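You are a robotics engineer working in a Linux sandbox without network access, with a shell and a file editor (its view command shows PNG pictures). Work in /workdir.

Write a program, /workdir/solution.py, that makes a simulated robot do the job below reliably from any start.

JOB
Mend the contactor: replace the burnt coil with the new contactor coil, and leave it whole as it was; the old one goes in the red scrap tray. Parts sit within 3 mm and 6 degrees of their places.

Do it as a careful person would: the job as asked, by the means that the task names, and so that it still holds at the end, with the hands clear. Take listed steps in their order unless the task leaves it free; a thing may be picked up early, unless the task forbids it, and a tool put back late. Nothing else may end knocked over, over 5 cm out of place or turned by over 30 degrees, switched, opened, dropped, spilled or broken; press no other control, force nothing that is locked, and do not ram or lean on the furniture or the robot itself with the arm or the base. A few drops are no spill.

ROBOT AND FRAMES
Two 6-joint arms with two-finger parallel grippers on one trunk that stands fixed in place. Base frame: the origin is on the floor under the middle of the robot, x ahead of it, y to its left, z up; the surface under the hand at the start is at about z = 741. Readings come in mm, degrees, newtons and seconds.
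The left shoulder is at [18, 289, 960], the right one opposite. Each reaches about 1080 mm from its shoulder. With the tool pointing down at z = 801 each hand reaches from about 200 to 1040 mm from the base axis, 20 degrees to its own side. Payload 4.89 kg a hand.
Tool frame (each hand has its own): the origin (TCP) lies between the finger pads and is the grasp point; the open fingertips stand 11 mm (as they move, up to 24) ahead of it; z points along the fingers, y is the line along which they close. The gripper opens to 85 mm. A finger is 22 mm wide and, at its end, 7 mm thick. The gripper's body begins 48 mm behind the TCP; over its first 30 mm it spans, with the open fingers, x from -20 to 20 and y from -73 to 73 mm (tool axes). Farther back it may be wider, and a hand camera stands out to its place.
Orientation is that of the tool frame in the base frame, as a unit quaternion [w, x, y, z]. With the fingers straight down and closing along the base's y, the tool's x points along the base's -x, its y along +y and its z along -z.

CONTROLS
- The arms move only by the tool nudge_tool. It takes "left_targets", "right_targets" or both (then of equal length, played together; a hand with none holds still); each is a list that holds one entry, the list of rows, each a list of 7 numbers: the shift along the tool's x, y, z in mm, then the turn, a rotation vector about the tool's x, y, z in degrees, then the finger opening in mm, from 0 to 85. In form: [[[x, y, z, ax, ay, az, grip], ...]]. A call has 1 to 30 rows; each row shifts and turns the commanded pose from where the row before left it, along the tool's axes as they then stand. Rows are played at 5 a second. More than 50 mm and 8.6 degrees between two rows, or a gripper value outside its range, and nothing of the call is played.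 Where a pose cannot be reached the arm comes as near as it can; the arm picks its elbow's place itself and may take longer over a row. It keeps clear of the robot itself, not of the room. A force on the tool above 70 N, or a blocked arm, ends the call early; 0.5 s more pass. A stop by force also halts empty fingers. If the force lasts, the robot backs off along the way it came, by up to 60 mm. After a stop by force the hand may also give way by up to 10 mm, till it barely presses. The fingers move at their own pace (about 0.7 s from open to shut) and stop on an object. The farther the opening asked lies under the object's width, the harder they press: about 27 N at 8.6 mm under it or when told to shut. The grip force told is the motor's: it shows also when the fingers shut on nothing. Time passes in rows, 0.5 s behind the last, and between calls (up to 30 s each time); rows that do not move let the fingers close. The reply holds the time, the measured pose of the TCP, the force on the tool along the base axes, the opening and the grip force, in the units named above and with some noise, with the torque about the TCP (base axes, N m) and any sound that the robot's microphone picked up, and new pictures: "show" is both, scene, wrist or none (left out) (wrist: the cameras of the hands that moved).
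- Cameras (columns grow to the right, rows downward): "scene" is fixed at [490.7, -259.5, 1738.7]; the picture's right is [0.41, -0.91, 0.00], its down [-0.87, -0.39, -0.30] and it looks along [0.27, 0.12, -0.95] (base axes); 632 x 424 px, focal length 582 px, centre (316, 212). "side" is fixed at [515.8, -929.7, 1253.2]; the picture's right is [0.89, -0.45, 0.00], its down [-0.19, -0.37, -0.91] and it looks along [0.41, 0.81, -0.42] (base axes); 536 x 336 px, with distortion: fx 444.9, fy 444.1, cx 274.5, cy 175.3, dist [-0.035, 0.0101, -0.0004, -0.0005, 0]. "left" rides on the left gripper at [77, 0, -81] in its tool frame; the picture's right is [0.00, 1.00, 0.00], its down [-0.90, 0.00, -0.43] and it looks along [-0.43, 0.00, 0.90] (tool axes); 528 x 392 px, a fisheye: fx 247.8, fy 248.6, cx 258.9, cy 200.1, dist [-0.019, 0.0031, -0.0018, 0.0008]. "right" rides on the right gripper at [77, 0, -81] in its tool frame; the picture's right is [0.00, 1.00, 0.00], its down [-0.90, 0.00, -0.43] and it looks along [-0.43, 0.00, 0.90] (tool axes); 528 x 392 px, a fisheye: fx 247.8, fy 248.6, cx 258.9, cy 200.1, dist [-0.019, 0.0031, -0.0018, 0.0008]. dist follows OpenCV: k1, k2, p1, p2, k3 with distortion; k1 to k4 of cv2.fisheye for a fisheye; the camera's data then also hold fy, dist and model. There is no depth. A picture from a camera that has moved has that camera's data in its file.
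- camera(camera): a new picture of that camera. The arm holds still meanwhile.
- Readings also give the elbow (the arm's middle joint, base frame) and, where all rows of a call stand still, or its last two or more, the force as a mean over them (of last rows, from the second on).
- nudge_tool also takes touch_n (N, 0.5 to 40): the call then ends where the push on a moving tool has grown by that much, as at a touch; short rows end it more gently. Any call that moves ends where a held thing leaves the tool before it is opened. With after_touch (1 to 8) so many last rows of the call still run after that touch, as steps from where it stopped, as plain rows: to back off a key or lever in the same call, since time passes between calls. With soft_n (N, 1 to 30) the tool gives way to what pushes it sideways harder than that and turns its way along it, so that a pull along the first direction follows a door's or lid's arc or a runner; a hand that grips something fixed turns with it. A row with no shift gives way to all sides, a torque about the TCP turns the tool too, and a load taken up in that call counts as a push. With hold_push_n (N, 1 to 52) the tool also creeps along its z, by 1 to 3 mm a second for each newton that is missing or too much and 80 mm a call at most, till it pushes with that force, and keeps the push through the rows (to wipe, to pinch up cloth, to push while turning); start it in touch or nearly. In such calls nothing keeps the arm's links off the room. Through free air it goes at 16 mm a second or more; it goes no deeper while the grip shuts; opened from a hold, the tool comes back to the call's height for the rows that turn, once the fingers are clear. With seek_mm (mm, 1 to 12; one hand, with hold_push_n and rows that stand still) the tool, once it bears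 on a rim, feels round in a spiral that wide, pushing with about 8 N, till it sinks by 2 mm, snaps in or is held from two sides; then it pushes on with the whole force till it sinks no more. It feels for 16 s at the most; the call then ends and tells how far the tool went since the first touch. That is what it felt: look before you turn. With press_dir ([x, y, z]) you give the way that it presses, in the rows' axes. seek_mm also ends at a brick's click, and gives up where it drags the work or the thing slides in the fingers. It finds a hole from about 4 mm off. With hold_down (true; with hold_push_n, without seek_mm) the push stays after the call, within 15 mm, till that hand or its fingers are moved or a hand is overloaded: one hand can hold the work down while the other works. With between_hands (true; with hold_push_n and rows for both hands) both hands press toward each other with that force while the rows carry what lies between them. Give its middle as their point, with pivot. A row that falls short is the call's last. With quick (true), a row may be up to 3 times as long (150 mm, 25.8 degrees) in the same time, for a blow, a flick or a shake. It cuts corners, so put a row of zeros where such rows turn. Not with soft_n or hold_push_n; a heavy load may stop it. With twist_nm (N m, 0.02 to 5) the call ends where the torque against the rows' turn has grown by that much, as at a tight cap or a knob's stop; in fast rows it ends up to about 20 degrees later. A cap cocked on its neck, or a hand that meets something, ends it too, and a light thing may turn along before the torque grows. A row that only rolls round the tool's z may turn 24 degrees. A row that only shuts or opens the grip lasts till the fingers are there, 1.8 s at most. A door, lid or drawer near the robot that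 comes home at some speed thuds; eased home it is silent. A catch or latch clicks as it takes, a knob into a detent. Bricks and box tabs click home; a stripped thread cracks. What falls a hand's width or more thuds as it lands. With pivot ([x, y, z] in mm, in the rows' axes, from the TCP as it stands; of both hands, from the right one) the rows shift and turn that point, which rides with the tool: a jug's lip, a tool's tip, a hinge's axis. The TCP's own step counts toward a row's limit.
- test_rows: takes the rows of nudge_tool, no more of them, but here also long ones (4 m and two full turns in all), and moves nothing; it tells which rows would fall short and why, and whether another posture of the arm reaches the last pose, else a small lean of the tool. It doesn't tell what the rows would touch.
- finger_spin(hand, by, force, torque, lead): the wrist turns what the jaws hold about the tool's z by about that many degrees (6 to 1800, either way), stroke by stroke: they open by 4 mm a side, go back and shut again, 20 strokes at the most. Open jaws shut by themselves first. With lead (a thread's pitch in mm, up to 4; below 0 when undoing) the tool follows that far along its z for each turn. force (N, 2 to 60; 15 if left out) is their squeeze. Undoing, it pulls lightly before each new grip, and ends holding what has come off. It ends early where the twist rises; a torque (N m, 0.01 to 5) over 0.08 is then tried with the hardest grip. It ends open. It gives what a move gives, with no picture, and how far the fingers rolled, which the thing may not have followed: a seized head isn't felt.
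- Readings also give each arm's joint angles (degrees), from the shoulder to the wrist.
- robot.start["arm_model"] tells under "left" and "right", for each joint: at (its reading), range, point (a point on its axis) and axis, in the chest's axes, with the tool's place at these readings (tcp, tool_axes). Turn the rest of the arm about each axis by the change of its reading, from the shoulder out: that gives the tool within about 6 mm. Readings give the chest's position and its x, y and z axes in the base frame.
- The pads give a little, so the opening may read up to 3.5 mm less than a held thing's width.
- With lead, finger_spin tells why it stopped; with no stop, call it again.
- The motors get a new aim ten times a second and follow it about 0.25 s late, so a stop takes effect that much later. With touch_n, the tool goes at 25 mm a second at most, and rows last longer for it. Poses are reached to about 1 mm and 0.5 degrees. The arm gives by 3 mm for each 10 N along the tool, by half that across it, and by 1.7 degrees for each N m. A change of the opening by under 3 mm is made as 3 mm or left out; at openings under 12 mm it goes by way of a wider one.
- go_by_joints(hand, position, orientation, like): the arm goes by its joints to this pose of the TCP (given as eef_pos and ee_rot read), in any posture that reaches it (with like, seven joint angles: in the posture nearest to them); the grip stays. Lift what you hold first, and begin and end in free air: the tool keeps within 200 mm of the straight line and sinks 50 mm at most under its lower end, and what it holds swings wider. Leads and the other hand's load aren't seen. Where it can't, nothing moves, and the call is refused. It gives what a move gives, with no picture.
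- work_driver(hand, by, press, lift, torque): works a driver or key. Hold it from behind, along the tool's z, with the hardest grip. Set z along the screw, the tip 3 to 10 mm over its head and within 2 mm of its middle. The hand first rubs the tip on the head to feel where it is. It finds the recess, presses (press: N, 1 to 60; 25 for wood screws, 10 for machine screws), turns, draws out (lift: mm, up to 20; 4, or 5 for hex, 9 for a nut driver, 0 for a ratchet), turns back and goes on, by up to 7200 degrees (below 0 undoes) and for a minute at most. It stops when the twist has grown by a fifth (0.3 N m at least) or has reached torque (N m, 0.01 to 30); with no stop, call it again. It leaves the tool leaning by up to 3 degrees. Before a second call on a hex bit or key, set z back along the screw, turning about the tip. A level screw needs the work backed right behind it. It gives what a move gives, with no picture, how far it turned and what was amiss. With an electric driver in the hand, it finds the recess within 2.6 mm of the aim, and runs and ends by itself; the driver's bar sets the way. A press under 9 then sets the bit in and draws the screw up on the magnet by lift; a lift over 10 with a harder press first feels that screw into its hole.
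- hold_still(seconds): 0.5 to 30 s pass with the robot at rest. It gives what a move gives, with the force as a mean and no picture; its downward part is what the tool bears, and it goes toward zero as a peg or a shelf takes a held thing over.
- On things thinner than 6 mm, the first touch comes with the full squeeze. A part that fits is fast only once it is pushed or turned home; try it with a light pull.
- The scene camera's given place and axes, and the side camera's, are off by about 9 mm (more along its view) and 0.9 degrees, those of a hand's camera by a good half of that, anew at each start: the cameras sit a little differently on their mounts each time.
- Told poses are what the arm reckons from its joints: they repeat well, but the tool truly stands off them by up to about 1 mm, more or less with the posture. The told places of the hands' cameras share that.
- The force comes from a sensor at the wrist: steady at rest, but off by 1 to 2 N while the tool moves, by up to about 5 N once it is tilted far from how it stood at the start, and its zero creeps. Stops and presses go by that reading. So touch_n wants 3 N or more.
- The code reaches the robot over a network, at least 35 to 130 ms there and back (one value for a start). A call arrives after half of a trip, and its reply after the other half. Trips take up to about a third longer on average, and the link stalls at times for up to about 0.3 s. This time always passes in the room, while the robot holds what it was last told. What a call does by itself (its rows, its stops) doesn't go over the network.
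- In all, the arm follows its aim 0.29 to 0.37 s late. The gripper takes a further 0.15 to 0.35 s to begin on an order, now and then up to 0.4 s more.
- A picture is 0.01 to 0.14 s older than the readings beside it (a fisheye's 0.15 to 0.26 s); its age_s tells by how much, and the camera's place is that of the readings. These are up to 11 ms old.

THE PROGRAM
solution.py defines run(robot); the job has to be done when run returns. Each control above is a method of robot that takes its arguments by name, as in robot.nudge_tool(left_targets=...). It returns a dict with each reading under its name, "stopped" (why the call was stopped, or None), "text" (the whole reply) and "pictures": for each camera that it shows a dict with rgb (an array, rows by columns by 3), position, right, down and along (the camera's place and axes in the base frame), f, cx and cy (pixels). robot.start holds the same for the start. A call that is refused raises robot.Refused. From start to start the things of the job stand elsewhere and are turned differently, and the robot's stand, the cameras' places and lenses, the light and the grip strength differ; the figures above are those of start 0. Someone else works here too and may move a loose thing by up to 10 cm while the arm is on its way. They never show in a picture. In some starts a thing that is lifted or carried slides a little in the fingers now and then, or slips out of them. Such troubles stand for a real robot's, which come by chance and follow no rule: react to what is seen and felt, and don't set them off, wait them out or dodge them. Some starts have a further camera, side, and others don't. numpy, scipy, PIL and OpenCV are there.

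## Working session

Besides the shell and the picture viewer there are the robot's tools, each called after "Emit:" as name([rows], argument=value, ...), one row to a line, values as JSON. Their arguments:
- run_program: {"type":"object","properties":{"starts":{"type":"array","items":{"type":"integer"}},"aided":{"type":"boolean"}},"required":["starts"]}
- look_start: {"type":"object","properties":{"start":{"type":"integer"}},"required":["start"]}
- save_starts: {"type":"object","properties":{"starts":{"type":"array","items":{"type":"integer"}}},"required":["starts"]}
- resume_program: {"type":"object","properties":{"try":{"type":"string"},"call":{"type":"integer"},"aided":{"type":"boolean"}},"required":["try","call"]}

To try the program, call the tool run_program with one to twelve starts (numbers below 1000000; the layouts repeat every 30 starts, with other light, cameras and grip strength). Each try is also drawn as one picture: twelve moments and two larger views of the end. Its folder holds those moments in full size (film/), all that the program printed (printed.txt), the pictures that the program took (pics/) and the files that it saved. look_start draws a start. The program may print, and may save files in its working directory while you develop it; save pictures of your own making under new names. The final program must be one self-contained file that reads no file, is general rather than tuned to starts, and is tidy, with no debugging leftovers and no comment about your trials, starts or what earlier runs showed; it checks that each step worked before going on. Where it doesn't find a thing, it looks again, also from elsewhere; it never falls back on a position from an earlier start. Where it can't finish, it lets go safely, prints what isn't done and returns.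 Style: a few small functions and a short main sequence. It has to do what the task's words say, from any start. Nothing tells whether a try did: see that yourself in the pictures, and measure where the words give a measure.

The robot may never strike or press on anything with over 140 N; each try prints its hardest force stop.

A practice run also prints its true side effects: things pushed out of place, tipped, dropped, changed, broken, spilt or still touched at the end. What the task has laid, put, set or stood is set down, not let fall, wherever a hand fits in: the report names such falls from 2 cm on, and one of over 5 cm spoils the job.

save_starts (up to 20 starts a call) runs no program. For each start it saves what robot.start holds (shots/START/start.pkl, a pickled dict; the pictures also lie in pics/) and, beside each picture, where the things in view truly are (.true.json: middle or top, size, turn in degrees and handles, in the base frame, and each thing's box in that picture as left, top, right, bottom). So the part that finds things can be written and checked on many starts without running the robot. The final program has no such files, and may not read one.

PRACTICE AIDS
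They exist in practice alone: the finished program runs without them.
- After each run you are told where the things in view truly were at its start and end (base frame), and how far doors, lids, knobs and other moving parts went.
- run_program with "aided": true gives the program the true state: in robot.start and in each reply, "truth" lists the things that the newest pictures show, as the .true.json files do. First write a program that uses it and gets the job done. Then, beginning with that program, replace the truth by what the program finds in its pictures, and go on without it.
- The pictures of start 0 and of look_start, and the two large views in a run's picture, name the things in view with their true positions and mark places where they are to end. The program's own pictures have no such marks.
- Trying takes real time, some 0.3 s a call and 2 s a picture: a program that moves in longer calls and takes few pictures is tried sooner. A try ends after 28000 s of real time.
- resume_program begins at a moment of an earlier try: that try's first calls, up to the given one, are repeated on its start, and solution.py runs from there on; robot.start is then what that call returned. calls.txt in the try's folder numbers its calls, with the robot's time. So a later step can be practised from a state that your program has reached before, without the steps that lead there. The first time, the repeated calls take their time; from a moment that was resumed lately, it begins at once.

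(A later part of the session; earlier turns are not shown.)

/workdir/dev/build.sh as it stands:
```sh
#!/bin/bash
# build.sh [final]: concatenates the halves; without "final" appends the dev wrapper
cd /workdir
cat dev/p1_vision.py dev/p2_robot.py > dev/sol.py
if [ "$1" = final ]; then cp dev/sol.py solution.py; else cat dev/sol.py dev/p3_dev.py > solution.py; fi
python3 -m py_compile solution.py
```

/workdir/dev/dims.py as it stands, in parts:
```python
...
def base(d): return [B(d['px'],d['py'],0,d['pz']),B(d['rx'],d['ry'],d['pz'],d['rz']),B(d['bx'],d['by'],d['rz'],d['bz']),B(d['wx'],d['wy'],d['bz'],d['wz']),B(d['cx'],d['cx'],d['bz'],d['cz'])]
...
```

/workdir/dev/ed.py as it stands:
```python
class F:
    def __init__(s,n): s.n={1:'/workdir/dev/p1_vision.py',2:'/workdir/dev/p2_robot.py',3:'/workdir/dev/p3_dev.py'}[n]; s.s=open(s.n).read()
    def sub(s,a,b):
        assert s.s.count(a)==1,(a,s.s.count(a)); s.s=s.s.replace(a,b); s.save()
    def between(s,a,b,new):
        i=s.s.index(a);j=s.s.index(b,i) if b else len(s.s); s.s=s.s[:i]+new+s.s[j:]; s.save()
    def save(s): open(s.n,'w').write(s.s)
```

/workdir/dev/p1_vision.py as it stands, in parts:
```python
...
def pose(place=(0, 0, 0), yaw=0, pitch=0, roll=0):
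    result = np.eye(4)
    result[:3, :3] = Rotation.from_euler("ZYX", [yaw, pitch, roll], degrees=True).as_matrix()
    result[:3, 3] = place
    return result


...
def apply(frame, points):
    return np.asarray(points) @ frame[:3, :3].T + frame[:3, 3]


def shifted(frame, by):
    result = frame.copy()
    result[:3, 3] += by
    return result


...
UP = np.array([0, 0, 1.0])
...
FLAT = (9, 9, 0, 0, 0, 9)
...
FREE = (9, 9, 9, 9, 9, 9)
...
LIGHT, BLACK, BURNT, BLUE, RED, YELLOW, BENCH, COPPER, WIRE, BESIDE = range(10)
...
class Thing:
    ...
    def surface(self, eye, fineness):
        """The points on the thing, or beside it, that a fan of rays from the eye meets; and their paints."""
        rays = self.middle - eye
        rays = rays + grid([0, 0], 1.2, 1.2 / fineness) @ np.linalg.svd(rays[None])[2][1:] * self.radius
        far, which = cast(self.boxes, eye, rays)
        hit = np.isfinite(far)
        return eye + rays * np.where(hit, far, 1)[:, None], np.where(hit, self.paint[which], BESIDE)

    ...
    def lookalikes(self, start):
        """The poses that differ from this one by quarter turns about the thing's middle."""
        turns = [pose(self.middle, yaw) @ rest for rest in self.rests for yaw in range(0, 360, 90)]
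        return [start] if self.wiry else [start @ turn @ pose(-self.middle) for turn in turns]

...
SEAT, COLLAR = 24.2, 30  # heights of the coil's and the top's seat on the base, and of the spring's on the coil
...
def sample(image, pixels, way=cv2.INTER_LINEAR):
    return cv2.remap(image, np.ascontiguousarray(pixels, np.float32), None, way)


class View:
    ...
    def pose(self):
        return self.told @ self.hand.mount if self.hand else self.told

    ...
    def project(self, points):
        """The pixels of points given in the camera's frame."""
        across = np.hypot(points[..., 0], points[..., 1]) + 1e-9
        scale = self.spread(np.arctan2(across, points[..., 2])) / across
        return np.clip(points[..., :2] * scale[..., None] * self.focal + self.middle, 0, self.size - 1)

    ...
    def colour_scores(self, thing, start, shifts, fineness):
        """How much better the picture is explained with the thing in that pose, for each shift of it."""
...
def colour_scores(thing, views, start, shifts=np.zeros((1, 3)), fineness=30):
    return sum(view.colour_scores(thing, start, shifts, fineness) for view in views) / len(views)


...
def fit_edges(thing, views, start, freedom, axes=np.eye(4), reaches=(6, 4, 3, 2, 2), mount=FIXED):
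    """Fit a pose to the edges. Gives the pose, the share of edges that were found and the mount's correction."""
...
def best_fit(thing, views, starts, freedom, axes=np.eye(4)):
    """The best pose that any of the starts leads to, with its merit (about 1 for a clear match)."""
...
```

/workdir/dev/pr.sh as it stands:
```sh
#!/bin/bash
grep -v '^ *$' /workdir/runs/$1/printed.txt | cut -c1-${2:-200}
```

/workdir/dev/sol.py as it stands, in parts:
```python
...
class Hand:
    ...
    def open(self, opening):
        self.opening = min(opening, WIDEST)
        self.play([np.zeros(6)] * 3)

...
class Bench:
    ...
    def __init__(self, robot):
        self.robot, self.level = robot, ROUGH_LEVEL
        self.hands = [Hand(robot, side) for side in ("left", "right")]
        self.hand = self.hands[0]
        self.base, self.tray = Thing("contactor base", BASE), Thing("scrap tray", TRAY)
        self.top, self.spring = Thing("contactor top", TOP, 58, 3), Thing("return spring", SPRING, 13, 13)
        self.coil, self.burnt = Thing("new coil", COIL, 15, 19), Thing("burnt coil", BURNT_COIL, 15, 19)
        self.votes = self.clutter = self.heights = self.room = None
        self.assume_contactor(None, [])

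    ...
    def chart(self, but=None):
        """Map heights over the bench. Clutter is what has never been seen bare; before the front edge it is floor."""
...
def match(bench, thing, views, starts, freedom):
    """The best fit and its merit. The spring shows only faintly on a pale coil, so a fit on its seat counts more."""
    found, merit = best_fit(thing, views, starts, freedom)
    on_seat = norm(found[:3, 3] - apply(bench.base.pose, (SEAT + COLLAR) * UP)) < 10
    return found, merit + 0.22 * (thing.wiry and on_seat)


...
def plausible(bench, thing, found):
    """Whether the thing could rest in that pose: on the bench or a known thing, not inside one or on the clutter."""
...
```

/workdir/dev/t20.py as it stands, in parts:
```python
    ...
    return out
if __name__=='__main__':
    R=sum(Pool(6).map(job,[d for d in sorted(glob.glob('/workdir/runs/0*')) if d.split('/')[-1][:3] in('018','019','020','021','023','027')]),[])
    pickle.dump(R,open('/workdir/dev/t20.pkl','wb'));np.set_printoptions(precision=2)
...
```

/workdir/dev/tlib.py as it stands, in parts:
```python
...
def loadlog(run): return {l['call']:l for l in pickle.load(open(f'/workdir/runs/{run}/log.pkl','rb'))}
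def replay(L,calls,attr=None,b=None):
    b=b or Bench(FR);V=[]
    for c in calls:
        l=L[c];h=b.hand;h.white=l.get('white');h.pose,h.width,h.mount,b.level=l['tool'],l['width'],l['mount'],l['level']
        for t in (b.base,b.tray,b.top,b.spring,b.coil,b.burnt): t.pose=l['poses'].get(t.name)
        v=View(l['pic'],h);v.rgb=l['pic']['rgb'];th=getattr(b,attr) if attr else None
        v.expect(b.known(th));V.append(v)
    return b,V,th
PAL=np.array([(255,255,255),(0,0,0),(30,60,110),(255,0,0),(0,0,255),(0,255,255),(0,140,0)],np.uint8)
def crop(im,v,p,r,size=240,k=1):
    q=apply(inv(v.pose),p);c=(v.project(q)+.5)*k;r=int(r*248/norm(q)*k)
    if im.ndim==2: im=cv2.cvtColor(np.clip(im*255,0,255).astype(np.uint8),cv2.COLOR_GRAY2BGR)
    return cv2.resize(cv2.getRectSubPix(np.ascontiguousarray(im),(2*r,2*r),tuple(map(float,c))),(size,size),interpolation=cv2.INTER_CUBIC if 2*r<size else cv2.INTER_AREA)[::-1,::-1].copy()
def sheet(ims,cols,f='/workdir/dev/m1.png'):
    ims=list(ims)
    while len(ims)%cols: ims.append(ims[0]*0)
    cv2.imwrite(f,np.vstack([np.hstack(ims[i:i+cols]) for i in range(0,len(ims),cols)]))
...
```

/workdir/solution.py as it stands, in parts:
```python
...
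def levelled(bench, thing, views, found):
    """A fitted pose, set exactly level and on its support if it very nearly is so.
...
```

Emit:
run_program(starts=[150,153,154,155,164,166,167,168,170,172,173,174])

```text
start 150: the program ran to its end; ended at 473 s after 298 calls; force stops 0; side effects: none; picture: runs/028_start150/film.png
truly, at the start (base frame, mm): contactor coil middle [719.0, -86.0, 749.0], turned 122.0 degrees; contactor top middle [884.0, -247.0, 796.0], turned -80.0 degrees; scrap top [908.0, -395.0, 736.0], turned -83.0 degrees; plug-in timer middle [753.0, 94.0, 766.0], turned -73.0 degrees; plug-in timer middle [768.0, 7.0, 766.0], turned -88.0 degrees; auxiliary contact block middle [842.0, 107.0, 750.0], turned -89.0 degrees
truly, at the end (base frame, mm): contactor coil middle [884.0, -248.0, 773.0], turned -81.0 degrees; contactor top middle [884.0, -247.0, 796.0], turned -80.0 degrees; burnt coil middle [907.0, -396.0, 753.0], turned -84.0 degrees; scrap top [908.0, -395.0, 736.0], turned -83.0 degrees; red scrap tray middle [908.0, -395.0, 746.0], turned -83.0 degrees; leaflet middle [1069.0, -252.0, 865.0], turned -84.0 degrees

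start 153: the program ran to its end; ended at 530 s after 319 calls; force stops 0; side effects: none; picture: runs/028_start153/film.png
truly, at the start (base frame, mm): contactor coil middle [774.0, -239.0, 758.0], turned 39.0 degrees; contactor top middle [745.0, -345.0, 805.0], turned -85.0 degrees; scrap top [758.0, -495.0, 745.0], turned -88.0 degrees; plug-in timer middle [642.0, 5.0, 775.0], turned -78.0 degrees; plug-in timer middle [649.0, -83.0, 775.0], turned -93.0 degrees; auxiliary contact block middle [731.0, 11.0, 759.0], turned -94.0 degrees; duct cover middle [807.0, -31.0, 747.0], turned -82.0 degrees; duct cover middle [875.0, -25.0, 747.0], turned -87.0 degrees
truly, at the end (base frame, mm): contactor coil middle [745.0, -345.0, 782.0], turned -85.0 degrees; contactor top middle [745.0, -345.0, 805.0], turned -85.0 degrees; burnt coil middle [759.0, -494.0, 762.0], turned -88.0 degrees; scrap top [758.0, -495.0, 745.0], turned -88.0 degrees; red scrap tray middle [758.0, -495.0, 755.0], turned -88.0 degrees; leaflet middle [997.0, -335.0, 874.0], turned -83.0 degrees; fuse cartridge middle [738.0, 513.0, 766.0], turned -85.0 degrees; fuse cartridge middle [740.0, 449.0, 766.0], turned -85.0 degrees; fuse cartridge middle [728.0, 577.0, 766.0], turned -85.0 degrees

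start 154: the program ran to its end; ended at 440 s after 288 calls; force stops 0; side effects: none; picture: runs/028_start154/film.png
truly, at the start (base frame, mm): contactor coil middle [801.0, -128.0, 766.0], turned 8.0 degrees; contactor top middle [783.0, -243.0, 813.0], turned -80.0 degrees; scrap top [810.0, -390.0, 753.0], turned -83.0 degrees; plug-in timer middle [648.0, 97.0, 783.0], turned -73.0 degrees; plug-in timer middle [664.0, 10.0, 783.0], turned -88.0 degrees; red scrap tray middle [810.0, -390.0, 763.0], turned -83.0 degrees; auxiliary contact block middle [737.0, 111.0, 767.0], turned -89.0 degrees
truly, at the end (base frame, mm): contactor coil middle [783.0, -243.0, 790.0], turned -80.0 degrees; contactor top middle [783.0, -243.0, 813.0], turned -80.0 degrees; burnt coil middle [810.0, -391.0, 770.0], turned -83.0 degrees; scrap top [810.0, -390.0, 753.0], turned -83.0 degrees; red scrap tray middle [810.0, -390.0, 763.0], turned -83.0 degrees; leaflet middle [1091.0, -299.0, 882.0], turned -85.0 degrees; fuse cartridge middle [704.0, 548.0, 774.0], turned -80.0 degrees; fuse cartridge middle [697.0, 612.0, 774.0], turned -80.0 degrees; fuse cartridge middle [681.0, 674.0, 774.0], turned -80.0 degrees

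start 155: the program ran to its end; ended at 477 s after 296 calls; force stops 0; side effects: none; picture: runs/028_start155/film.png
truly, at the start (base frame, mm): contactor coil middle [535.0, -360.0, 747.0], turned -59.0 degrees; contactor top middle [597.0, -483.0, 794.0], turned -93.0 degrees; scrap top [588.0, -633.0, 734.0], turned -96.0 degrees; plug-in timer middle [545.0, -122.0, 764.0], turned -86.0 degrees; plug-in timer middle [540.0, -210.0, 764.0], turned -101.0 degrees; auxiliary contact block middle [635.0, -129.0, 748.0], turned -102.0 degrees; red scrap tray middle [588.0, -633.0, 744.0], turned -96.0 degrees; duct cover middle [704.0, -181.0, 736.0], turned -90.0 degrees
truly, at the end (base frame, mm): contactor coil middle [597.0, -484.0, 771.0], turned -93.0 degrees; contactor top middle [597.0, -483.0, 794.0], turned -93.0 degrees; burnt coil middle [589.0, -632.0, 751.0], turned -97.0 degrees; scrap top [588.0, -633.0, 734.0], turned -96.0 degrees; red scrap tray middle [588.0, -633.0, 744.0], turned -96.0 degrees; leaflet middle [829.0, -564.0, 863.0], turned -112.0 degrees; fuse cartridge middle [714.0, 432.0, 755.0], turned -93.0 degrees; fuse cartridge middle [714.0, 367.0, 755.0], turned -93.0 degrees

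start 164: the program ran to its end; ended at 459 s after 299 calls; force stops 0; side effects: none; picture: runs/028_start164/film.png
truly, at the start (base frame, mm): contactor coil middle [629.0, -336.0, 763.0], turned 46.0 degrees; contactor top middle [596.0, -459.0, 810.0], turned -91.0 degrees; scrap top [594.0, -609.0, 750.0], turned -94.0 degrees; red scrap tray middle [594.0, -609.0, 760.0], turned -94.0 degrees; plug-in timer middle [530.0, -100.0, 779.0], turned -84.0 degrees; auxiliary contact block middle [620.0, -103.0, 764.0], turned -100.0 degrees; plug-in timer middle [529.0, -188.0, 779.0], turned -99.0 degrees; duct cover middle [691.0, -152.0, 752.0], turned -88.0 degrees; leaflet middle [826.0, -521.0, 879.0], turned -77.0 degrees; duct cover middle [759.0, -153.0, 752.0], turned -93.0 degrees; leaflet middle [924.0, 116.0, 879.0], turned -91.0 degrees; fuse cartridge middle [674.0, 332.0, 771.0], turned -91.0 degrees
truly, at the end (base frame, mm): contactor coil middle [596.0, -458.0, 787.0], turned -91.0 degrees; contactor top middle [596.0, -459.0, 810.0], turned -91.0 degrees; burnt coil middle [595.0, -608.0, 767.0], turned -94.0 degrees; scrap top [594.0, -609.0, 750.0], turned -94.0 degrees; red scrap tray middle [594.0, -609.0, 760.0], turned -94.0 degrees; leaflet middle [826.0, -521.0, 879.0], turned -77.0 degrees; fuse cartridge middle [676.0, 460.0, 771.0], turned -91.0 degrees; fuse cartridge middle [679.0, 396.0, 771.0], turned -91.0 degrees; fuse cartridge middle [674.0, 332.0, 771.0], turned -91.0 degrees

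start 166: the program ran to its end; ended at 490 s after 309 calls; force stops 0; side effects: none; picture: runs/028_start166/film.png
truly, at the start (base frame, mm): contactor coil middle [664.0, -236.0, 757.0], turned -47.0 degrees; contactor top middle [612.0, -380.0, 804.0], turned -87.0 degrees; scrap top [620.0, -530.0, 744.0], turned -90.0 degrees; plug-in timer middle [526.0, -114.0, 774.0], turned -95.0 degrees; plug-in timer middle [521.0, -26.0, 774.0], turned -80.0 degrees; auxiliary contact block middle [611.0, -23.0, 758.0], turned -96.0 degrees; duct cover middle [685.0, -67.0, 746.0], turned -84.0 degrees; red scrap tray middle [620.0, -530.0, 754.0], turned -90.0 degrees; duct cover middle [753.0, -64.0, 746.0], turned -89.0 degrees
truly, at the end (base frame, mm): contactor coil middle [612.0, -379.0, 781.0], turned -87.0 degrees; contactor top middle [612.0, -380.0, 804.0], turned -87.0 degrees; burnt coil middle [621.0, -529.0, 761.0], turned -90.0 degrees; scrap top [620.0, -530.0, 744.0], turned -90.0 degrees; red scrap tray middle [620.0, -530.0, 754.0], turned -90.0 degrees; leaflet middle [873.0, -502.0, 873.0], turned -96.0 degrees; fuse cartridge middle [635.0, 479.0, 765.0], turned -87.0 degrees; fuse cartridge middle [628.0, 542.0, 765.0], turned -87.0 degrees; fuse cartridge middle [635.0, 415.0, 765.0], turned -87.0 degrees

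start 167: the program ran to its end; ended at 456 s after 295 calls; force stops 0; side effects: none; picture: runs/028_start167/film.png
truly, at the start (base frame, mm): contactor coil middle [705.0, -115.0, 757.0], turned 146.0 degrees; contactor top middle [807.0, -283.0, 804.0], turned -76.0 degrees; scrap top [845.0, -429.0, 744.0], turned -79.0 degrees; plug-in timer middle [648.0, 45.0, 774.0], turned -69.0 degrees; plug-in timer middle [670.0, -40.0, 774.0], turned -84.0 degrees; auxiliary contact block middle [736.0, 66.0, 758.0], turned -85.0 degrees; duct cover middle [818.0, 37.0, 746.0], turned -73.0 degrees; duct cover middle [884.0, 54.0, 746.0], turned -78.0 degrees; red scrap tray middle [845.0, -429.0, 754.0], turned -79.0 degrees
truly, at the end (base frame, mm): contactor coil middle [807.0, -283.0, 781.0], turned -76.0 degrees; contactor top middle [807.0, -283.0, 804.0], turned -75.0 degrees; burnt coil middle [846.0, -428.0, 761.0], turned -79.0 degrees; scrap top [845.0, -429.0, 744.0], turned -79.0 degrees; red scrap tray middle [845.0, -429.0, 754.0], turned -79.0 degrees; leaflet middle [1069.0, -300.0, 873.0], turned -55.0 degrees; fuse cartridge middle [673.0, 500.0, 765.0], turned -76.0 degrees; fuse cartridge middle [661.0, 563.0, 765.0], turned -76.0 degrees; fuse cartridge middle [641.0, 624.0, 765.0], turned -76.0 degrees

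start 168: the program ran to its end; ended at 453 s after 293 calls; force stops 0; side effects: none; picture: runs/028_start168/film.png
truly, at the start (base frame, mm): contactor coil middle [610.0, -278.0, 751.0], turned 72.0 degrees; contactor top middle [805.0, -284.0, 798.0], turned -82.0 degrees; scrap top [825.0, -433.0, 738.0], turned -85.0 degrees; plug-in timer middle [686.0, 61.0, 767.0], turned -75.0 degrees; plug-in timer middle [698.0, -26.0, 767.0], turned -90.0 degrees; auxiliary contact block middle [775.0, 71.0, 752.0], turned -91.0 degrees; duct cover middle [853.0, 33.0, 740.0], turned -79.0 degrees
truly, at the end (base frame, mm): contactor coil middle [804.0, -284.0, 775.0], turned -82.0 degrees; contactor top middle [805.0, -284.0, 798.0], turned -82.0 degrees; burnt coil middle [825.0, -432.0, 755.0], turned -85.0 degrees; scrap top [825.0, -433.0, 738.0], turned -85.0 degrees; red scrap tray middle [825.0, -433.0, 748.0], turned -85.0 degrees; leaflet middle [1013.0, -328.0, 867.0], turned -87.0 degrees

start 170: the program ran to its end; ended at 485 s after 297 calls; force stops 0; side effects: none; picture: runs/028_start170/film.png
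truly, at the start (base frame, mm): contactor coil middle [565.0, -335.0, 751.0], turned -161.0 degrees; contactor top middle [626.0, -526.0, 798.0], turned -101.0 degrees; scrap top [599.0, -674.0, 738.0], turned -104.0 degrees; plug-in timer middle [621.0, -161.0, 768.0], turned -94.0 degrees; plug-in timer middle [605.0, -248.0, 768.0], turned -109.0 degrees; red scrap tray middle [599.0, -674.0, 748.0], turned -104.0 degrees; auxiliary contact block middle [709.0, -180.0, 752.0], turned -110.0 degrees
truly, at the end (base frame, mm): contactor coil middle [625.0, -526.0, 775.0], turned -101.0 degrees; contactor top middle [626.0, -526.0, 798.0], turned -101.0 degrees; burnt coil middle [599.0, -674.0, 755.0], turned -104.0 degrees; scrap top [599.0, -674.0, 738.0], turned -104.0 degrees; red scrap tray middle [599.0, -674.0, 748.0], turned -104.0 degrees; leaflet middle [934.0, -534.0, 867.0], turned -97.0 degrees

start 172: the program ran to its end; ended at 464 s after 297 calls; force stops 0; side effects: none; picture: runs/028_start172/film.png
truly, at the start (base frame, mm): contactor coil middle [917.0, -115.0, 759.0], turned 141.0 degrees; contactor top middle [835.0, -182.0, 806.0], turned -76.0 degrees; scrap top [872.0, -327.0, 746.0], turned -79.0 degrees; plug-in timer middle [677.0, 147.0, 776.0], turned -69.0 degrees; plug-in timer middle [699.0, 62.0, 776.0], turned -84.0 degrees; auxiliary contact block middle [765.0, 168.0, 760.0], turned -85.0 degrees; duct cover middle [847.0, 139.0, 748.0], turned -73.0 degrees; duct cover middle [913.0, 156.0, 748.0], turned -78.0 degrees; red scrap tray middle [872.0, -327.0, 756.0], turned -79.0 degrees
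truly, at the end (base frame, mm): contactor coil middle [835.0, -183.0, 783.0], turned -76.0 degrees; contactor top middle [835.0, -182.0, 806.0], turned -76.0 degrees; burnt coil middle [874.0, -327.0, 763.0], turned -79.0 degrees; scrap top [872.0, -327.0, 746.0], turned -79.0 degrees; red scrap tray middle [872.0, -327.0, 756.0], turned -79.0 degrees; leaflet middle [1117.0, -147.0, 875.0], turned -74.0 degrees; fuse cartridge middle [703.0, 602.0, 767.0], turned -76.0 degrees; fuse cartridge middle [691.0, 665.0, 767.0], turned -76.0 degrees

start 173: the program ran to its end; ended at 574 s after 360 calls; force stops 0; side effects: none; picture: runs/028_start173/film.png
truly, at the start (base frame, mm): contactor coil middle [707.0, -195.0, 762.0], turned 35.0 degrees; contactor top middle [770.0, -306.0, 809.0], turned -83.0 degrees; scrap top [787.0, -455.0, 749.0], turned -86.0 degrees; plug-in timer middle [667.0, -46.0, 778.0], turned -91.0 degrees; plug-in timer middle [657.0, 41.0, 778.0], turned -76.0 degrees; auxiliary contact block middle [747.0, 50.0, 763.0], turned -92.0 degrees; duct cover middle [824.0, 10.0, 751.0], turned -80.0 degrees; duct cover middle [892.0, 18.0, 751.0], turned -85.0 degrees
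truly, at the end (base frame, mm): contactor coil middle [770.0, -307.0, 786.0], turned -83.0 degrees; contactor top middle [770.0, -306.0, 809.0], turned -84.0 degrees; burnt coil middle [786.0, -456.0, 766.0], turned -87.0 degrees; scrap top [787.0, -455.0, 749.0], turned -86.0 degrees; red scrap tray middle [787.0, -455.0, 759.0], turned -86.0 degrees; leaflet middle [997.0, -316.0, 878.0], turned -96.0 degrees; fuse cartridge middle [744.0, 488.0, 770.0], turned -83.0 degrees; fuse cartridge middle [741.0, 552.0, 770.0], turned -83.0 degrees

start 174: the program ran to its end; ended at 464 s after 303 calls; force stops 0; side effects: none; picture: runs/028_start174/film.png
truly, at the start (base frame, mm): contactor coil middle [764.0, -204.0, 753.0], turned 16.0 degrees; contactor top middle [775.0, -381.0, 800.0], turned -84.0 degrees; scrap top [790.0, -530.0, 740.0], turned -87.0 degrees; plug-in timer middle [668.0, -32.0, 770.0], turned -77.0 degrees; plug-in timer middle [677.0, -119.0, 770.0], turned -92.0 degrees; auxiliary contact block middle [758.0, -25.0, 754.0], turned -93.0 degrees; red scrap tray middle [790.0, -530.0, 750.0], turned -87.0 degrees; duct cover middle [834.0, -65.0, 742.0], turned -81.0 degrees
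truly, at the end (base frame, mm): contactor coil middle [774.0, -381.0, 777.0], turned -84.0 degrees; contactor top middle [775.0, -381.0, 800.0], turned -84.0 degrees; burnt coil middle [790.0, -529.0, 757.0], turned -87.0 degrees; scrap top [790.0, -530.0, 740.0], turned -87.0 degrees; red scrap tray middle [790.0, -530.0, 750.0], turned -87.0 degrees; leaflet middle [969.0, -362.0, 869.0], turned -85.0 degrees
```

```bash
cd /workdir && N=6 python3 dev/sm.py 028
```

```text
028_start150 OK [231 473s] end, cpu 94 no 0 feet -0.3 0.0 4.0 24.1 53.7 25.4 low new 0.92 tray 0.92 top 0.73 spring 0.52 burnt 0.74
028_start153 OK [243 530s] end, cpu 136 no 0 feet -0.3 0.1 4.1 24.2 53.8 25.5 low new 1.03 tray 1.05 top 0.88 spring 0.64 burnt 0.92
    Trying again: the contactor top has moved.
    [202 448s] confirm True [-0.55, 1.18, 1.18] contactor top at [ 493. -404. 781.] yaw 2 tilt 0
028_start154 OK [221 440s] end, cpu 95 no 0 feet -0.8 0.3 4.0 24.0 56.3 22.7 low new 1.01 tray 0.96 top 0.86 spring 0.57 burnt 0.81
028_start155 OK [229 477s] end, cpu 95 no 0 feet -0.2 0.2 4.0 24.1 53.9 25.3 low new 1.03 tray 0.99 top 0.88 spring 0.55 burnt 0.87
028_start164 OK [232 459s] end, cpu 95 no 0 feet -2.7 0.3 4.5 23.3 56.3 24.8 low new 0.98 tray 0.95 top 0.84 spring 0.57 burnt 0.76
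028_start166 OK [242 490s] end, cpu 96 no 0 feet -0.0 -0.0 4.1 24.4 53.8 25.2 low new 1.01 tray 1.03 top 0.90 spring 0.60 burnt 0.83
028_start167 OK [228 456s] end, cpu 105 no 0 feet -0.1 -0.1 4.2 24.3 53.5 25.7 low new 0.89 tray 0.99 top 0.78 spring 0.57 burnt 0.59
028_start168 OK [226 453s] end, cpu 97 no 0 feet -0.3 0.1 4.1 24.0 53.8 25.4 low new 0.97 tray 1.00 top 0.91 spring 0.55 burnt 0.83
028_start170 OK [228 485s] end, cpu 123 no 0 feet -0.3 0.4 4.3 23.9 53.5 25.1 low new 1.01 tray 1.05 top 0.95 spring 0.63 burnt 0.88
028_start172 OK [230 464s] end, cpu 95 no 0 feet -0.0 0.1 4.3 24.1 56.2 25.2 low new 0.95 tray 0.93 top 0.84 spring 0.58 burnt 0.82
028_start173 OK [281 574s] end, cpu 132 no 0 feet -0.9 0.2 4.1 -3.3 23.7 53.6 24.9 low new 1.04 tray 1.03 top 0.94 spring 0.68 burnt 0.84
    Trying again: the new coil slipped out.
    [156 352s] confirm True [-0.22, 1.15, 1.15] new coil at [ 729. -235. 769.] yaw 133 tilt 81
    [156 352s] plan 206 tool [133. -36.] [ 7. 45.] to [ 589.2 -196.3 744.5] tilt 0
028_start174 OK [236 464s] end, cpu 95 no 0 feet 0.3 -0.2 4.3 23.8 53.7 25.2 low new 0.86 tray 0.89 top 0.72 spring 0.63 burnt 0.69
    [150 314s] !! ['the right tool went since the first touch: [-1.8, -1.6, -0.1]', 'stopped in row 3 (right hand): it sank and bears again, or is held from two sides; the co
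```

```bash
cd /workdir && for r in 167 174 150; do dev/pr.sh 028_start$r 100 | grep "confirm.*burnt"; done; cat > dev/t24.py <<'E'
from tlib import *
import re
np.set_printoptions(precision=2)
ims=[]
for run in sys.argv[1:]:
    L=loadlog(run);K=sorted(L)
    for l in open(f'/workdir/runs/{run}/printed.txt'):
        m=re.match(r'\[(\d+) \d+s\] confirm True \[(.+?)\] burnt',l)
        if not m: continue
        i=K.index(int(m[1]));T=L[K[i+1]]['poses']['burnt coil']
        b,V,th=replay(L,K[i-1:i+1],'burnt')
        v=V[0];p=apply(T,th.middle);ims+=[crop(v.rgb[...,::-1],v,p,60,170),crop(PAL[v.like[:7].argmax(0)],v,p,60,170)]
        pts,pa=th.surface(apply(inv(T),v.pose[:3,3]),30);px=v.project(apply(inv(v.pose)@T,pts[pa==BURNT]))
        c=np.log(sample(v.rgb.astype(np.float32),px[None])[0]+8)
        print(run,v.white,colour_scores(th,V,T),'%.2f'%fit_edges(th,V,T,FLAT)[1],np.median(np.c_[c[:,0]-c[:,1],c[:,2]-c[:,1]]-v.white,0),np.median(np.exp(c)-8,0))
sheet(ims,6)
E
python3 dev/t24.py 028_start167 028_start174
```

```text
[90 198s] confirm True [0.62, 0.61, 0.59] burnt coil at [ 807. -284.  782.] yaw 14 tilt 0
[116 256s] confirm True [1.03, 1.0] burnt coil at [ 845. -428.  762.] yaw 12 tilt 0
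[223 446s] confirm True [1.01, 1.0] burnt coil at [ 846. -428.  762.] yaw 12 tilt 0
[96 210s] confirm True [0.7, 0.69] burnt coil at [ 776. -381.  778.] yaw 5 tilt 0
[122 257s] confirm True [0.84, 0.83] burnt coil at [ 791. -530.  758.] yaw 3 tilt 0
[231 455s] confirm True [0.83, 0.83] burnt coil at [ 791. -530.  758.] yaw 3 tilt 0
[89 204s] confirm True [0.75, 0.74] burnt coil at [ 884. -248.  775.] yaw 9 tilt 0
[111 248s] confirm True [0.91, 0.9] burnt coil at [ 907. -396.  755.] yaw 6 tilt 0
[226 463s] confirm True [0.94, 0.93] burnt coil at [ 907. -396.  755.] yaw 7 tilt 0
028_start167 [-0.01 -0.06] [-0.17] 0.68 [ 0.05 -0.02] [64.44 60.29 54.57]
028_start167 [-0.01 -0.06] [0.66] 0.66 [ 0.08 -0.04] [54.   49.06 43.28]
028_start167 [-0.01 -0.06] [0.65] 0.67 [ 0.08 -0.04] [54.72 50.07 44.18]
028_start174 [-0.04 -0.05] [0.02] 0.67 [ 0.08 -0.07] [88.3  84.18 72.89]
028_start174 [-0.04 -0.05] [0.35] 0.65 [ 0.1  -0.07] [73.96 67.55 58.62]
028_start174 [-0.04 -0.05] [0.34] 0.66 [ 0.1  -0.07] [72.17 65.12 56.58]
```

View /workdir/dev/m1.png

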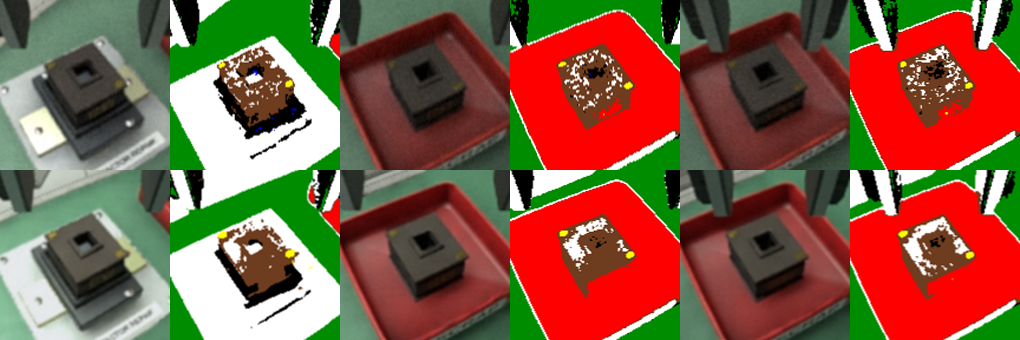

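```bash
cd /workdir && cat > dev/t25.py <<'E'
from tlib import *
import re,os
from multiprocessing import Pool
def job(d):
    run=d.split('/')[-1];out=[];L=loadlog(run);K=sorted(L);seen=0
    for l in open(d+'/printed.txt'):
        m=re.match(r'\[(\d+) \d+s\] confirm True \[(.+?)\] (burnt coil|new coil) at \[(.*?)\]',l)
        if not m: continue
        c=int(m[1]);i=K.index(c);P=L[c]['poses'];B=P['contactor base'];p=np.array(m[4].split(),float);dist=norm(p[:2]-B[:2,3])
        if m[3]=='burnt coil' and dist<6 and not seen:
            seen=1;b,V,th=replay(L,K[i-1:i+1],'burnt');out.append((1,run,c,best_fit(th,V,[shifted(B,SEAT*UP)],FREE)[1],0))
            j=next(j for j in range(i,len(K)) if L[K[j]]['load'])-1
            b,V,th=replay(L,[K[j]],'burnt');out.append((2,run,c,best_fit(th,V,[th.pose],FLAT)[1],0))
        elif seen and dist>60 and norm(P['new coil'][:2,3]-B[:2,3])>60:
            b,V,th=replay(L,K[i-1:i+1] if m[3]=='burnt coil' else K[i-3:i-1],'burnt')
            f,_=best_fit(th,V,[shifted(B,SEAT*UP)],FREE);f,mm=best_fit(th,V,th.lookalikes(f)[::3],FREE)
            b.chart(th);b.clutter*=0
            out.append((0 if plausible(b,th,f) else -1,run,c,mm,dist))
    return out
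if __name__=='__main__':
    R=sum(Pool(2).map(job,[d for d in sorted(glob.glob('/workdir/runs/0*')) if d.split('/')[-1][:3] in('018','020','021','027','028')]),[]);np.set_printoptions(precision=2)
    for pos in (1,2): print(pos,np.sort([r[3] for r in R if r[0]==pos])[:14])
    for pos in (0,-1): print(pos,sum(r[0]==pos for r in R),-np.sort([-r[3] for r in R if r[0]==pos])[:14])
E
OMP_NUM_THREADS=1 python3 dev/t25.py
```

```text
1 [0.62 0.7  0.71 0.72 0.73 0.73 0.74 0.75 0.78 0.78 0.8  0.8  0.8  0.81]
2 [0.53 0.54 0.56 0.58 0.59 0.63 0.64 0.66 0.67 0.68 0.69 0.69 0.7  0.7 ]
0 4 [0.37 0.34 0.32 0.28]
-1 81 [0.37 0.35 0.33 0.33 0.32 0.32 0.31 0.29 0.29 0.29 0.29 0.28 0.28 0.28]
```

```bash
cd /workdir/dev && python3 - <<'E'
from ed import F
f=F(2)
f.between("def match(bench","def levelled(",'''def match(bench, thing, views, starts, freedom):
    """The best fit and its merit. On the contactor the spring and the burnt coil show faintly, which is allowed for."""
    found, merit = best_fit(thing, views, starts, freedom)
    on_seat = norm((found - bench.base.pose)[:2, 3]) < 10
    return found, merit + on_seat * {bench.spring: 0.22, bench.burnt: 0.1}.get(thing, 0)


''')
E
cd .. && dev/build.sh final && awk 'length>120' solution.py; wc -l solution.py; grep -n "open(\|pickle\|truth\|print(" solution.py | grep -v "hand.open\|def open"; python3 -m pyflakes solution.py 2>&1 | head; md5sum solution.py
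```

```text
1182 solution.py
1079:            print(f"Trying again: {setback}.")
1179:        print("The contactor is mended.")
1181:        print(f"Stopped: {reason}. Not done: {', '.join(steps)}.")
python3.13: No module named pyflakes
51222bf9ba025536544ba798dacd79f4  solution.py
```

Emit:
run_program(starts=[205,207,208,209,236,223,229,216,222,1001,1027,5011])

```text
start 205: the program ran to its end; ended at 519 s after 316 calls; force stops 0; side effects: none; picture: runs/029_start205/film.png
truly, at the start (base frame, mm): contactor coil middle [529.0, -209.0, 751.0], turned -159.0 degrees; contactor top middle [578.0, -388.0, 798.0], turned -90.0 degrees; scrap top [577.0, -538.0, 738.0], turned -93.0 degrees; plug-in timer middle [509.0, -29.0, 768.0], turned -83.0 degrees; auxiliary contact block middle [599.0, -32.0, 752.0], turned -99.0 degrees; plug-in timer middle [508.0, -117.0, 768.0], turned -98.0 degrees; duct cover middle [671.0, -81.0, 740.0], turned -87.0 degrees; red scrap tray middle [577.0, -538.0, 748.0], turned -93.0 degrees; duct cover middle [739.0, -81.0, 740.0], turned -92.0 degrees
truly, at the end (base frame, mm): contactor coil middle [578.0, -387.0, 775.0], turned -90.0 degrees; contactor top middle [578.0, -388.0, 798.0], turned -90.0 degrees; burnt coil middle [577.0, -538.0, 755.0], turned -94.0 degrees; scrap top [577.0, -538.0, 738.0], turned -93.0 degrees; red scrap tray middle [577.0, -538.0, 748.0], turned -93.0 degrees; leaflet middle [866.0, -395.0, 867.0], turned -83.0 degrees; fuse cartridge middle [654.0, 468.0, 759.0], turned -90.0 degrees; fuse cartridge middle [650.0, 532.0, 759.0], turned -90.0 degrees; fuse cartridge middle [649.0, 404.0, 759.0], turned -90.0 degrees
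Trying again: the new coil has moved.
The contactor is mended.

start 207: the program ran to its end; ended at 533 s after 334 calls; force stops 0; side effects: none; picture: runs/029_start207/film.png
truly, at the start (base frame, mm): contactor coil middle [782.0, 20.0, 751.0], turned 98.0 degrees; contactor top middle [819.0, -191.0, 798.0], turned -76.0 degrees; scrap top [855.0, -337.0, 738.0], turned -79.0 degrees; plug-in timer middle [663.0, 139.0, 768.0], turned -69.0 degrees; plug-in timer middle [684.0, 54.0, 768.0], turned -84.0 degrees; auxiliary contact block middle [750.0, 159.0, 752.0], turned -85.0 degrees; duct cover middle [832.0, 130.0, 740.0], turned -73.0 degrees; duct cover middle [898.0, 146.0, 740.0], turned -78.0 degrees
truly, at the end (base frame, mm): contactor coil middle [818.0, -191.0, 775.0], turned -76.0 degrees; contactor top middle [819.0, -191.0, 798.0], turned -76.0 degrees; burnt coil middle [855.0, -336.0, 755.0], turned -79.0 degrees; scrap top [855.0, -337.0, 738.0], turned -79.0 degrees; red scrap tray middle [855.0, -337.0, 748.0], turned -79.0 degrees; leaflet middle [1014.0, -187.0, 867.0], turned -73.0 degrees; fuse cartridge middle [691.0, 593.0, 759.0], turned -76.0 degrees; fuse cartridge middle [679.0, 656.0, 759.0], turned -76.0 degrees
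Trying again: the return spring slipped out.
The contactor is mended.

start 208: the program ran to its end; ended at 464 s after 301 calls; force stops 0; side effects: none; picture: runs/029_start208/film.png
truly, at the start (base frame, mm): contactor coil middle [681.0, -258.0, 757.0], turned -4.0 degrees; contactor top middle [612.0, -434.0, 804.0], turned -93.0 degrees; scrap top [603.0, -584.0, 744.0], turned -96.0 degrees; plug-in timer middle [560.0, -73.0, 773.0], turned -86.0 degrees; plug-in timer middle [555.0, -161.0, 773.0], turned -101.0 degrees; auxiliary contact block middle [650.0, -80.0, 758.0], turned -102.0 degrees; red scrap tray middle [603.0, -584.0, 754.0], turned -96.0 degrees; duct cover middle [719.0, -132.0, 746.0], turned -90.0 degrees; duct cover middle [787.0, -136.0, 746.0], turned -95.0 degrees; leaflet middle [856.0, -512.0, 872.0], turned -108.0 degrees
truly, at the end (base frame, mm): contactor coil middle [611.0, -434.0, 781.0], turned -93.0 degrees; contactor top middle [612.0, -434.0, 804.0], turned -93.0 degrees; burnt coil middle [604.0, -583.0, 761.0], turned -97.0 degrees; scrap top [603.0, -584.0, 744.0], turned -96.0 degrees; red scrap tray middle [603.0, -584.0, 754.0], turned -96.0 degrees; leaflet middle [856.0, -512.0, 872.0], turned -108.0 degrees; fuse cartridge middle [728.0, 480.0, 765.0], turned -93.0 degrees; fuse cartridge middle [728.0, 416.0, 765.0], turned -93.0 degrees; fuse cartridge middle [721.0, 353.0, 765.0], turned -93.0 degrees
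The contactor is mended.

start 209: the program ran to its end; ended at 636 s after 384 calls; force stops 0; side effects: none; picture: runs/029_start209/film.png
truly, at the start (base frame, mm): contactor coil middle [580.0, -229.0, 761.0], turned -106.0 degrees; contactor top middle [722.0, -375.0, 808.0], turned -87.0 degrees; scrap top [729.0, -525.0, 748.0], turned -90.0 degrees; plug-in timer middle [637.0, -109.0, 778.0], turned -95.0 degrees; plug-in timer middle [632.0, -21.0, 778.0], turned -80.0 degrees; auxiliary contact block middle [722.0, -19.0, 762.0], turned -96.0 degrees; duct cover middle [797.0, -63.0, 750.0], turned -84.0 degrees; duct cover middle [864.0, -60.0, 750.0], turned -89.0 degrees
truly, at the end (base frame, mm): contactor coil middle [721.0, -374.0, 785.0], turned -87.0 degrees; contactor top middle [722.0, -375.0, 808.0], turned -87.0 degrees; burnt coil middle [730.0, -524.0, 765.0], turned -90.0 degrees; scrap top [729.0, -525.0, 748.0], turned -90.0 degrees; red scrap tray middle [729.0, -525.0, 758.0], turned -90.0 degrees; leaflet middle [909.0, -496.0, 877.0], turned -89.0 degrees; fuse cartridge middle [748.0, 483.0, 769.0], turned -87.0 degrees; fuse cartridge middle [741.0, 547.0, 769.0], turned -87.0 degrees; fuse cartridge middle [748.0, 419.0, 769.0], turned -87.0 degrees
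Trying again: the new coil slipped out.
Trying again: the new coil slipped out.
The contactor is mended.

start 236: the program ran to its end; ended at 513 s after 322 calls; force stops 0; side effects: none; picture: runs/029_start236/film.png
truly, at the start (base frame, mm): contactor coil middle [930.0, -129.0, 765.0], turned -113.0 degrees; contactor top middle [799.0, -227.0, 812.0], turned -76.0 degrees; scrap top [648.0, -139.0, 752.0], turned 156.0 degrees; plug-in timer middle [643.0, 104.0, 782.0], turned -69.0 degrees; plug-in timer middle [664.0, 18.0, 782.0], turned -84.0 degrees; auxiliary contact block middle [731.0, 123.0, 766.0], turned -85.0 degrees; red scrap tray middle [648.0, -139.0, 762.0], turned 156.0 degrees; duct cover middle [813.0, 94.0, 754.0], turned -73.0 degrees; duct cover middle [879.0, 110.0, 754.0], turned -78.0 degrees
truly, at the end (base frame, mm): contactor coil middle [799.0, -226.0, 789.0], turned -76.0 degrees; contactor top middle [799.0, -227.0, 812.0], turned -76.0 degrees; burnt coil middle [648.0, -141.0, 769.0], turned -69.0 degrees; scrap top [648.0, -139.0, 752.0], turned 156.0 degrees; red scrap tray middle [648.0, -139.0, 762.0], turned 156.0 degrees; plug-in timer middle [664.0, 18.0, 782.0], turned -84.0 degrees; plug-in timer middle [643.0, 104.0, 782.0], turned -69.0 degrees; auxiliary contact block middle [731.0, 123.0, 766.0], turned -85.0 degrees; duct cover middle [813.0, 94.0, 754.0], turned -73.0 degrees; fuse cartridge middle [673.0, 558.0, 773.0], turned -76.0 degrees; fuse cartridge middle [662.0, 621.0, 773.0], turned -76.0 degrees; duct cover middle [879.0, 110.0, 754.0], turned -78.0 degrees; fuse cartridge middle [643.0, 682.0, 773.0], turned -76.0 degrees
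The contactor is mended.

start 223: the program ran to its end; ended at 605 s after 381 calls; force stops 0; side effects: none; picture: runs/029_start223/film.png
truly, at the start (base frame, mm): contactor coil middle [674.0, -223.0, 755.0], turned 23.0 degrees; contactor top middle [700.0, -427.0, 802.0], turned -92.0 degrees; scrap top [696.0, -577.0, 742.0], turned -95.0 degrees; plug-in timer middle [639.0, -67.0, 772.0], turned -85.0 degrees; plug-in timer middle [636.0, -155.0, 772.0], turned -100.0 degrees; auxiliary contact block middle [728.0, -72.0, 756.0], turned -101.0 degrees; duct cover middle [799.0, -122.0, 744.0], turned -89.0 degrees; duct cover middle [867.0, -124.0, 744.0], turned -94.0 degrees
truly, at the end (base frame, mm): contactor coil middle [700.0, -427.0, 779.0], turned -91.0 degrees; contactor top middle [700.0, -427.0, 802.0], turned -91.0 degrees; burnt coil middle [696.0, -577.0, 759.0], turned -95.0 degrees; scrap top [696.0, -577.0, 742.0], turned -95.0 degrees; red scrap tray middle [696.0, -577.0, 752.0], turned -95.0 degrees; leaflet middle [939.0, -509.0, 871.0], turned -83.0 degrees
Trying again: the contactor top slipped out.
The contactor is mended.

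start 229: the program ran to its end; ended at 452 s after 292 calls; force stops 0; side effects: none; picture: runs/029_start229/film.png
truly, at the start (base frame, mm): contactor coil middle [922.0, -248.0, 758.0], turned 47.0 degrees; contactor top middle [790.0, -244.0, 805.0], turned -76.0 degrees; scrap top [826.0, -389.0, 745.0], turned -79.0 degrees; plug-in timer middle [634.0, 87.0, 774.0], turned -69.0 degrees; plug-in timer middle [656.0, 1.0, 774.0], turned -84.0 degrees; auxiliary contact block middle [722.0, 106.0, 759.0], turned -85.0 degrees; duct cover middle [804.0, 77.0, 747.0], turned -73.0 degrees; red scrap tray middle [826.0, -389.0, 755.0], turned -79.0 degrees; duct cover middle [870.0, 93.0, 747.0], turned -78.0 degrees
truly, at the end (base frame, mm): contactor coil middle [790.0, -243.0, 782.0], turned -76.0 degrees; contactor top middle [790.0, -244.0, 805.0], turned -76.0 degrees; burnt coil middle [826.0, -389.0, 762.0], turned -79.0 degrees; scrap top [826.0, -389.0, 745.0], turned -79.0 degrees; red scrap tray middle [826.0, -389.0, 755.0], turned -79.0 degrees; leaflet middle [1084.0, -235.0, 874.0], turned -71.0 degrees; fuse cartridge middle [664.0, 541.0, 766.0], turned -76.0 degrees; fuse cartridge middle [652.0, 604.0, 766.0], turned -76.0 degrees; fuse cartridge middle [633.0, 665.0, 766.0], turned -76.0 degrees
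The contactor is mended.

start 216: the program ran to its end; ended at 529 s after 324 calls; force stops 0; side effects: none; picture: runs/029_start216/film.png
truly, at the start (base frame, mm): contactor coil middle [766.0, 98.0, 749.0], turned 19.0 degrees; contactor top middle [900.0, 149.0, 796.0], turned -57.0 degrees; scrap top [983.0, 24.0, 736.0], turned -60.0 degrees; plug-in timer middle [644.0, 409.0, 766.0], turned -50.0 degrees; plug-in timer middle [692.0, 335.0, 766.0], turned -65.0 degrees; auxiliary contact block middle [720.0, 457.0, 750.0], turned -66.0 degrees; duct cover middle [807.0, 456.0, 738.0], turned -54.0 degrees
truly, at the end (base frame, mm): contactor coil middle [901.0, 149.0, 773.0], turned -57.0 degrees; contactor top middle [900.0, 149.0, 796.0], turned -57.0 degrees; burnt coil middle [983.0, 23.0, 753.0], turned -134.0 degrees; scrap top [983.0, 24.0, 736.0], turned -60.0 degrees; red scrap tray middle [983.0, 24.0, 746.0], turned -60.0 degrees; leaflet middle [1125.0, 190.0, 865.0], turned -49.0 degrees; wire offcut middle [644.0, -654.0, 798.0], turned 121.0 degrees; wire offcut middle [630.0, -672.0, 798.0], turned 133.0 degrees; offcut tin middle [652.0, -658.0, 810.0], turned 131.0 degrees; plug-in timer middle [692.0, 335.0, 766.0], turned -65.0 degrees
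Trying again: the return spring slipped out.
Trying again: the new coil has moved.
The contactor is mended.

start 222: the program ran to its end; ended at 645 s after 401 calls; force stops 0; side effects: none; picture: runs/029_start222/film.png
truly, at the start (base frame, mm): contactor coil middle [750.0, 18.0, 760.0], turned -44.0 degrees; contactor top middle [915.0, 160.0, 807.0], turned -57.0 degrees; scrap top [998.0, 35.0, 747.0], turned -60.0 degrees; plug-in timer middle [658.0, 419.0, 776.0], turned -50.0 degrees; auxiliary contact block middle [734.0, 467.0, 761.0], turned -66.0 degrees; plug-in timer middle [706.0, 345.0, 776.0], turned -65.0 degrees; duct cover middle [820.0, 467.0, 749.0], turned -54.0 degrees; duct cover middle [877.0, 504.0, 749.0], turned -59.0 degrees; leaflet middle [861.0, 820.0, 875.0], turned -57.0 degrees
truly, at the end (base frame, mm): contactor coil middle [915.0, 160.0, 784.0], turned -56.0 degrees; contactor top middle [915.0, 160.0, 807.0], turned -56.0 degrees; burnt coil middle [999.0, 35.0, 764.0], turned -104.0 degrees; scrap top [998.0, 35.0, 747.0], turned -60.0 degrees; red scrap tray middle [998.0, 35.0, 757.0], turned -60.0 degrees; leaflet middle [1142.0, 313.0, 875.0], turned -59.0 degrees; offcut tin middle [671.0, -648.0, 820.0], turned 131.0 degrees; plug-in timer middle [706.0, 345.0, 776.0], turned -65.0 degrees
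Trying again: the contactor top slipped out.
Trying again: the contactor top slipped out.
The contactor is mended.

start 1001: the program ran to its end; ended at 473 s after 302 calls; force stops 0; side effects: none; picture: runs/029_start1001/film.png
truly, at the start (base frame, mm): contactor coil middle [551.0, -243.0, 753.0], turned -9.0 degrees; contactor top middle [701.0, -430.0, 800.0], turned -92.0 degrees; scrap top [695.0, -580.0, 740.0], turned -95.0 degrees; plug-in timer middle [643.0, -70.0, 769.0], turned -85.0 degrees; plug-in timer middle [640.0, -157.0, 769.0], turned -100.0 degrees; auxiliary contact block middle [733.0, -75.0, 754.0], turned -101.0 degrees; duct cover middle [803.0, -126.0, 742.0], turned -89.0 degrees; red scrap tray middle [695.0, -580.0, 750.0], turned -95.0 degrees; duct cover middle [871.0, -129.0, 742.0], turned -94.0 degrees
truly, at the end (base frame, mm): contactor coil middle [700.0, -430.0, 777.0], turned -92.0 degrees; contactor top middle [701.0, -430.0, 800.0], turned -93.0 degrees; burnt coil middle [695.0, -579.0, 757.0], turned -96.0 degrees; scrap top [695.0, -580.0, 740.0], turned -95.0 degrees; red scrap tray middle [695.0, -580.0, 750.0], turned -95.0 degrees; leaflet middle [921.0, -514.0, 868.0], turned -90.0 degrees
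The contactor is mended.

start 1027: the program ran to its end; ended at 568 s after 357 calls; force stops 0; side effects: none; picture: runs/029_start1027/film.png
truly, at the start (base frame, mm): contactor coil middle [842.0, -124.0, 764.0], turned 31.0 degrees; contactor top middle [782.0, -288.0, 811.0], turned -80.0 degrees; scrap top [808.0, -435.0, 751.0], turned -83.0 degrees; plug-in timer middle [651.0, 53.0, 780.0], turned -73.0 degrees; plug-in timer middle [666.0, -34.0, 780.0], turned -88.0 degrees; auxiliary contact block middle [740.0, 66.0, 765.0], turned -89.0 degrees; duct cover middle [819.0, 31.0, 753.0], turned -77.0 degrees; red scrap tray middle [808.0, -435.0, 761.0], turned -83.0 degrees; duct cover middle [886.0, 43.0, 753.0], turned -82.0 degrees
truly, at the end (base frame, mm): contactor coil middle [782.0, -288.0, 788.0], turned -80.0 degrees; contactor top middle [782.0, -288.0, 811.0], turned -80.0 degrees; burnt coil middle [808.0, -435.0, 768.0], turned -84.0 degrees; scrap top [808.0, -435.0, 751.0], turned -83.0 degrees; red scrap tray middle [808.0, -435.0, 761.0], turned -83.0 degrees; leaflet middle [1041.0, -311.0, 879.0], turned -74.0 degrees; fuse cartridge middle [712.0, 504.0, 772.0], turned -80.0 degrees; fuse cartridge middle [705.0, 568.0, 772.0], turned -80.0 degrees; fuse cartridge middle [690.0, 630.0, 772.0], turned -80.0 degrees
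Trying again: the return spring slipped out.
Trying again: there is no way to move the new coil.
Trying again: there is no way to move the new coil.
Trying again: the fingers missed the new coil.
The contactor is mended.

start 5011: the program ran to its end; ended at 448 s after 287 calls; force stops 0; side effects: none; picture: runs/029_start5011/film.png
truly, at the start (base frame, mm): contactor coil middle [637.0, -233.0, 750.0], turned 167.0 degrees; contactor top middle [740.0, -329.0, 797.0], turned -79.0 degrees; scrap top [768.0, -476.0, 737.0], turned -82.0 degrees; plug-in timer middle [603.0, 9.0, 767.0], turned -72.0 degrees; plug-in timer middle [619.0, -77.0, 767.0], turned -87.0 degrees; auxiliary contact block middle [692.0, 24.0, 751.0], turned -88.0 degrees; duct cover middle [771.0, -10.0, 739.0], turned -76.0 degrees; duct cover middle [838.0, 3.0, 739.0], turned -81.0 degrees
truly, at the end (base frame, mm): contactor coil middle [739.0, -328.0, 774.0], turned -79.0 degrees; contactor top middle [740.0, -329.0, 797.0], turned -80.0 degrees; burnt coil middle [768.0, -476.0, 754.0], turned -82.0 degrees; scrap top [768.0, -476.0, 737.0], turned -82.0 degrees; red scrap tray middle [768.0, -476.0, 747.0], turned -82.0 degrees; leaflet middle [977.0, -313.0, 866.0], turned -61.0 degrees; fuse cartridge middle [648.0, 525.0, 758.0], turned -79.0 degrees; fuse cartridge middle [656.0, 461.0, 758.0], turned -79.0 degrees; fuse cartridge middle [632.0, 587.0, 758.0], turned -79.0 degrees
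The contactor is mended.
```

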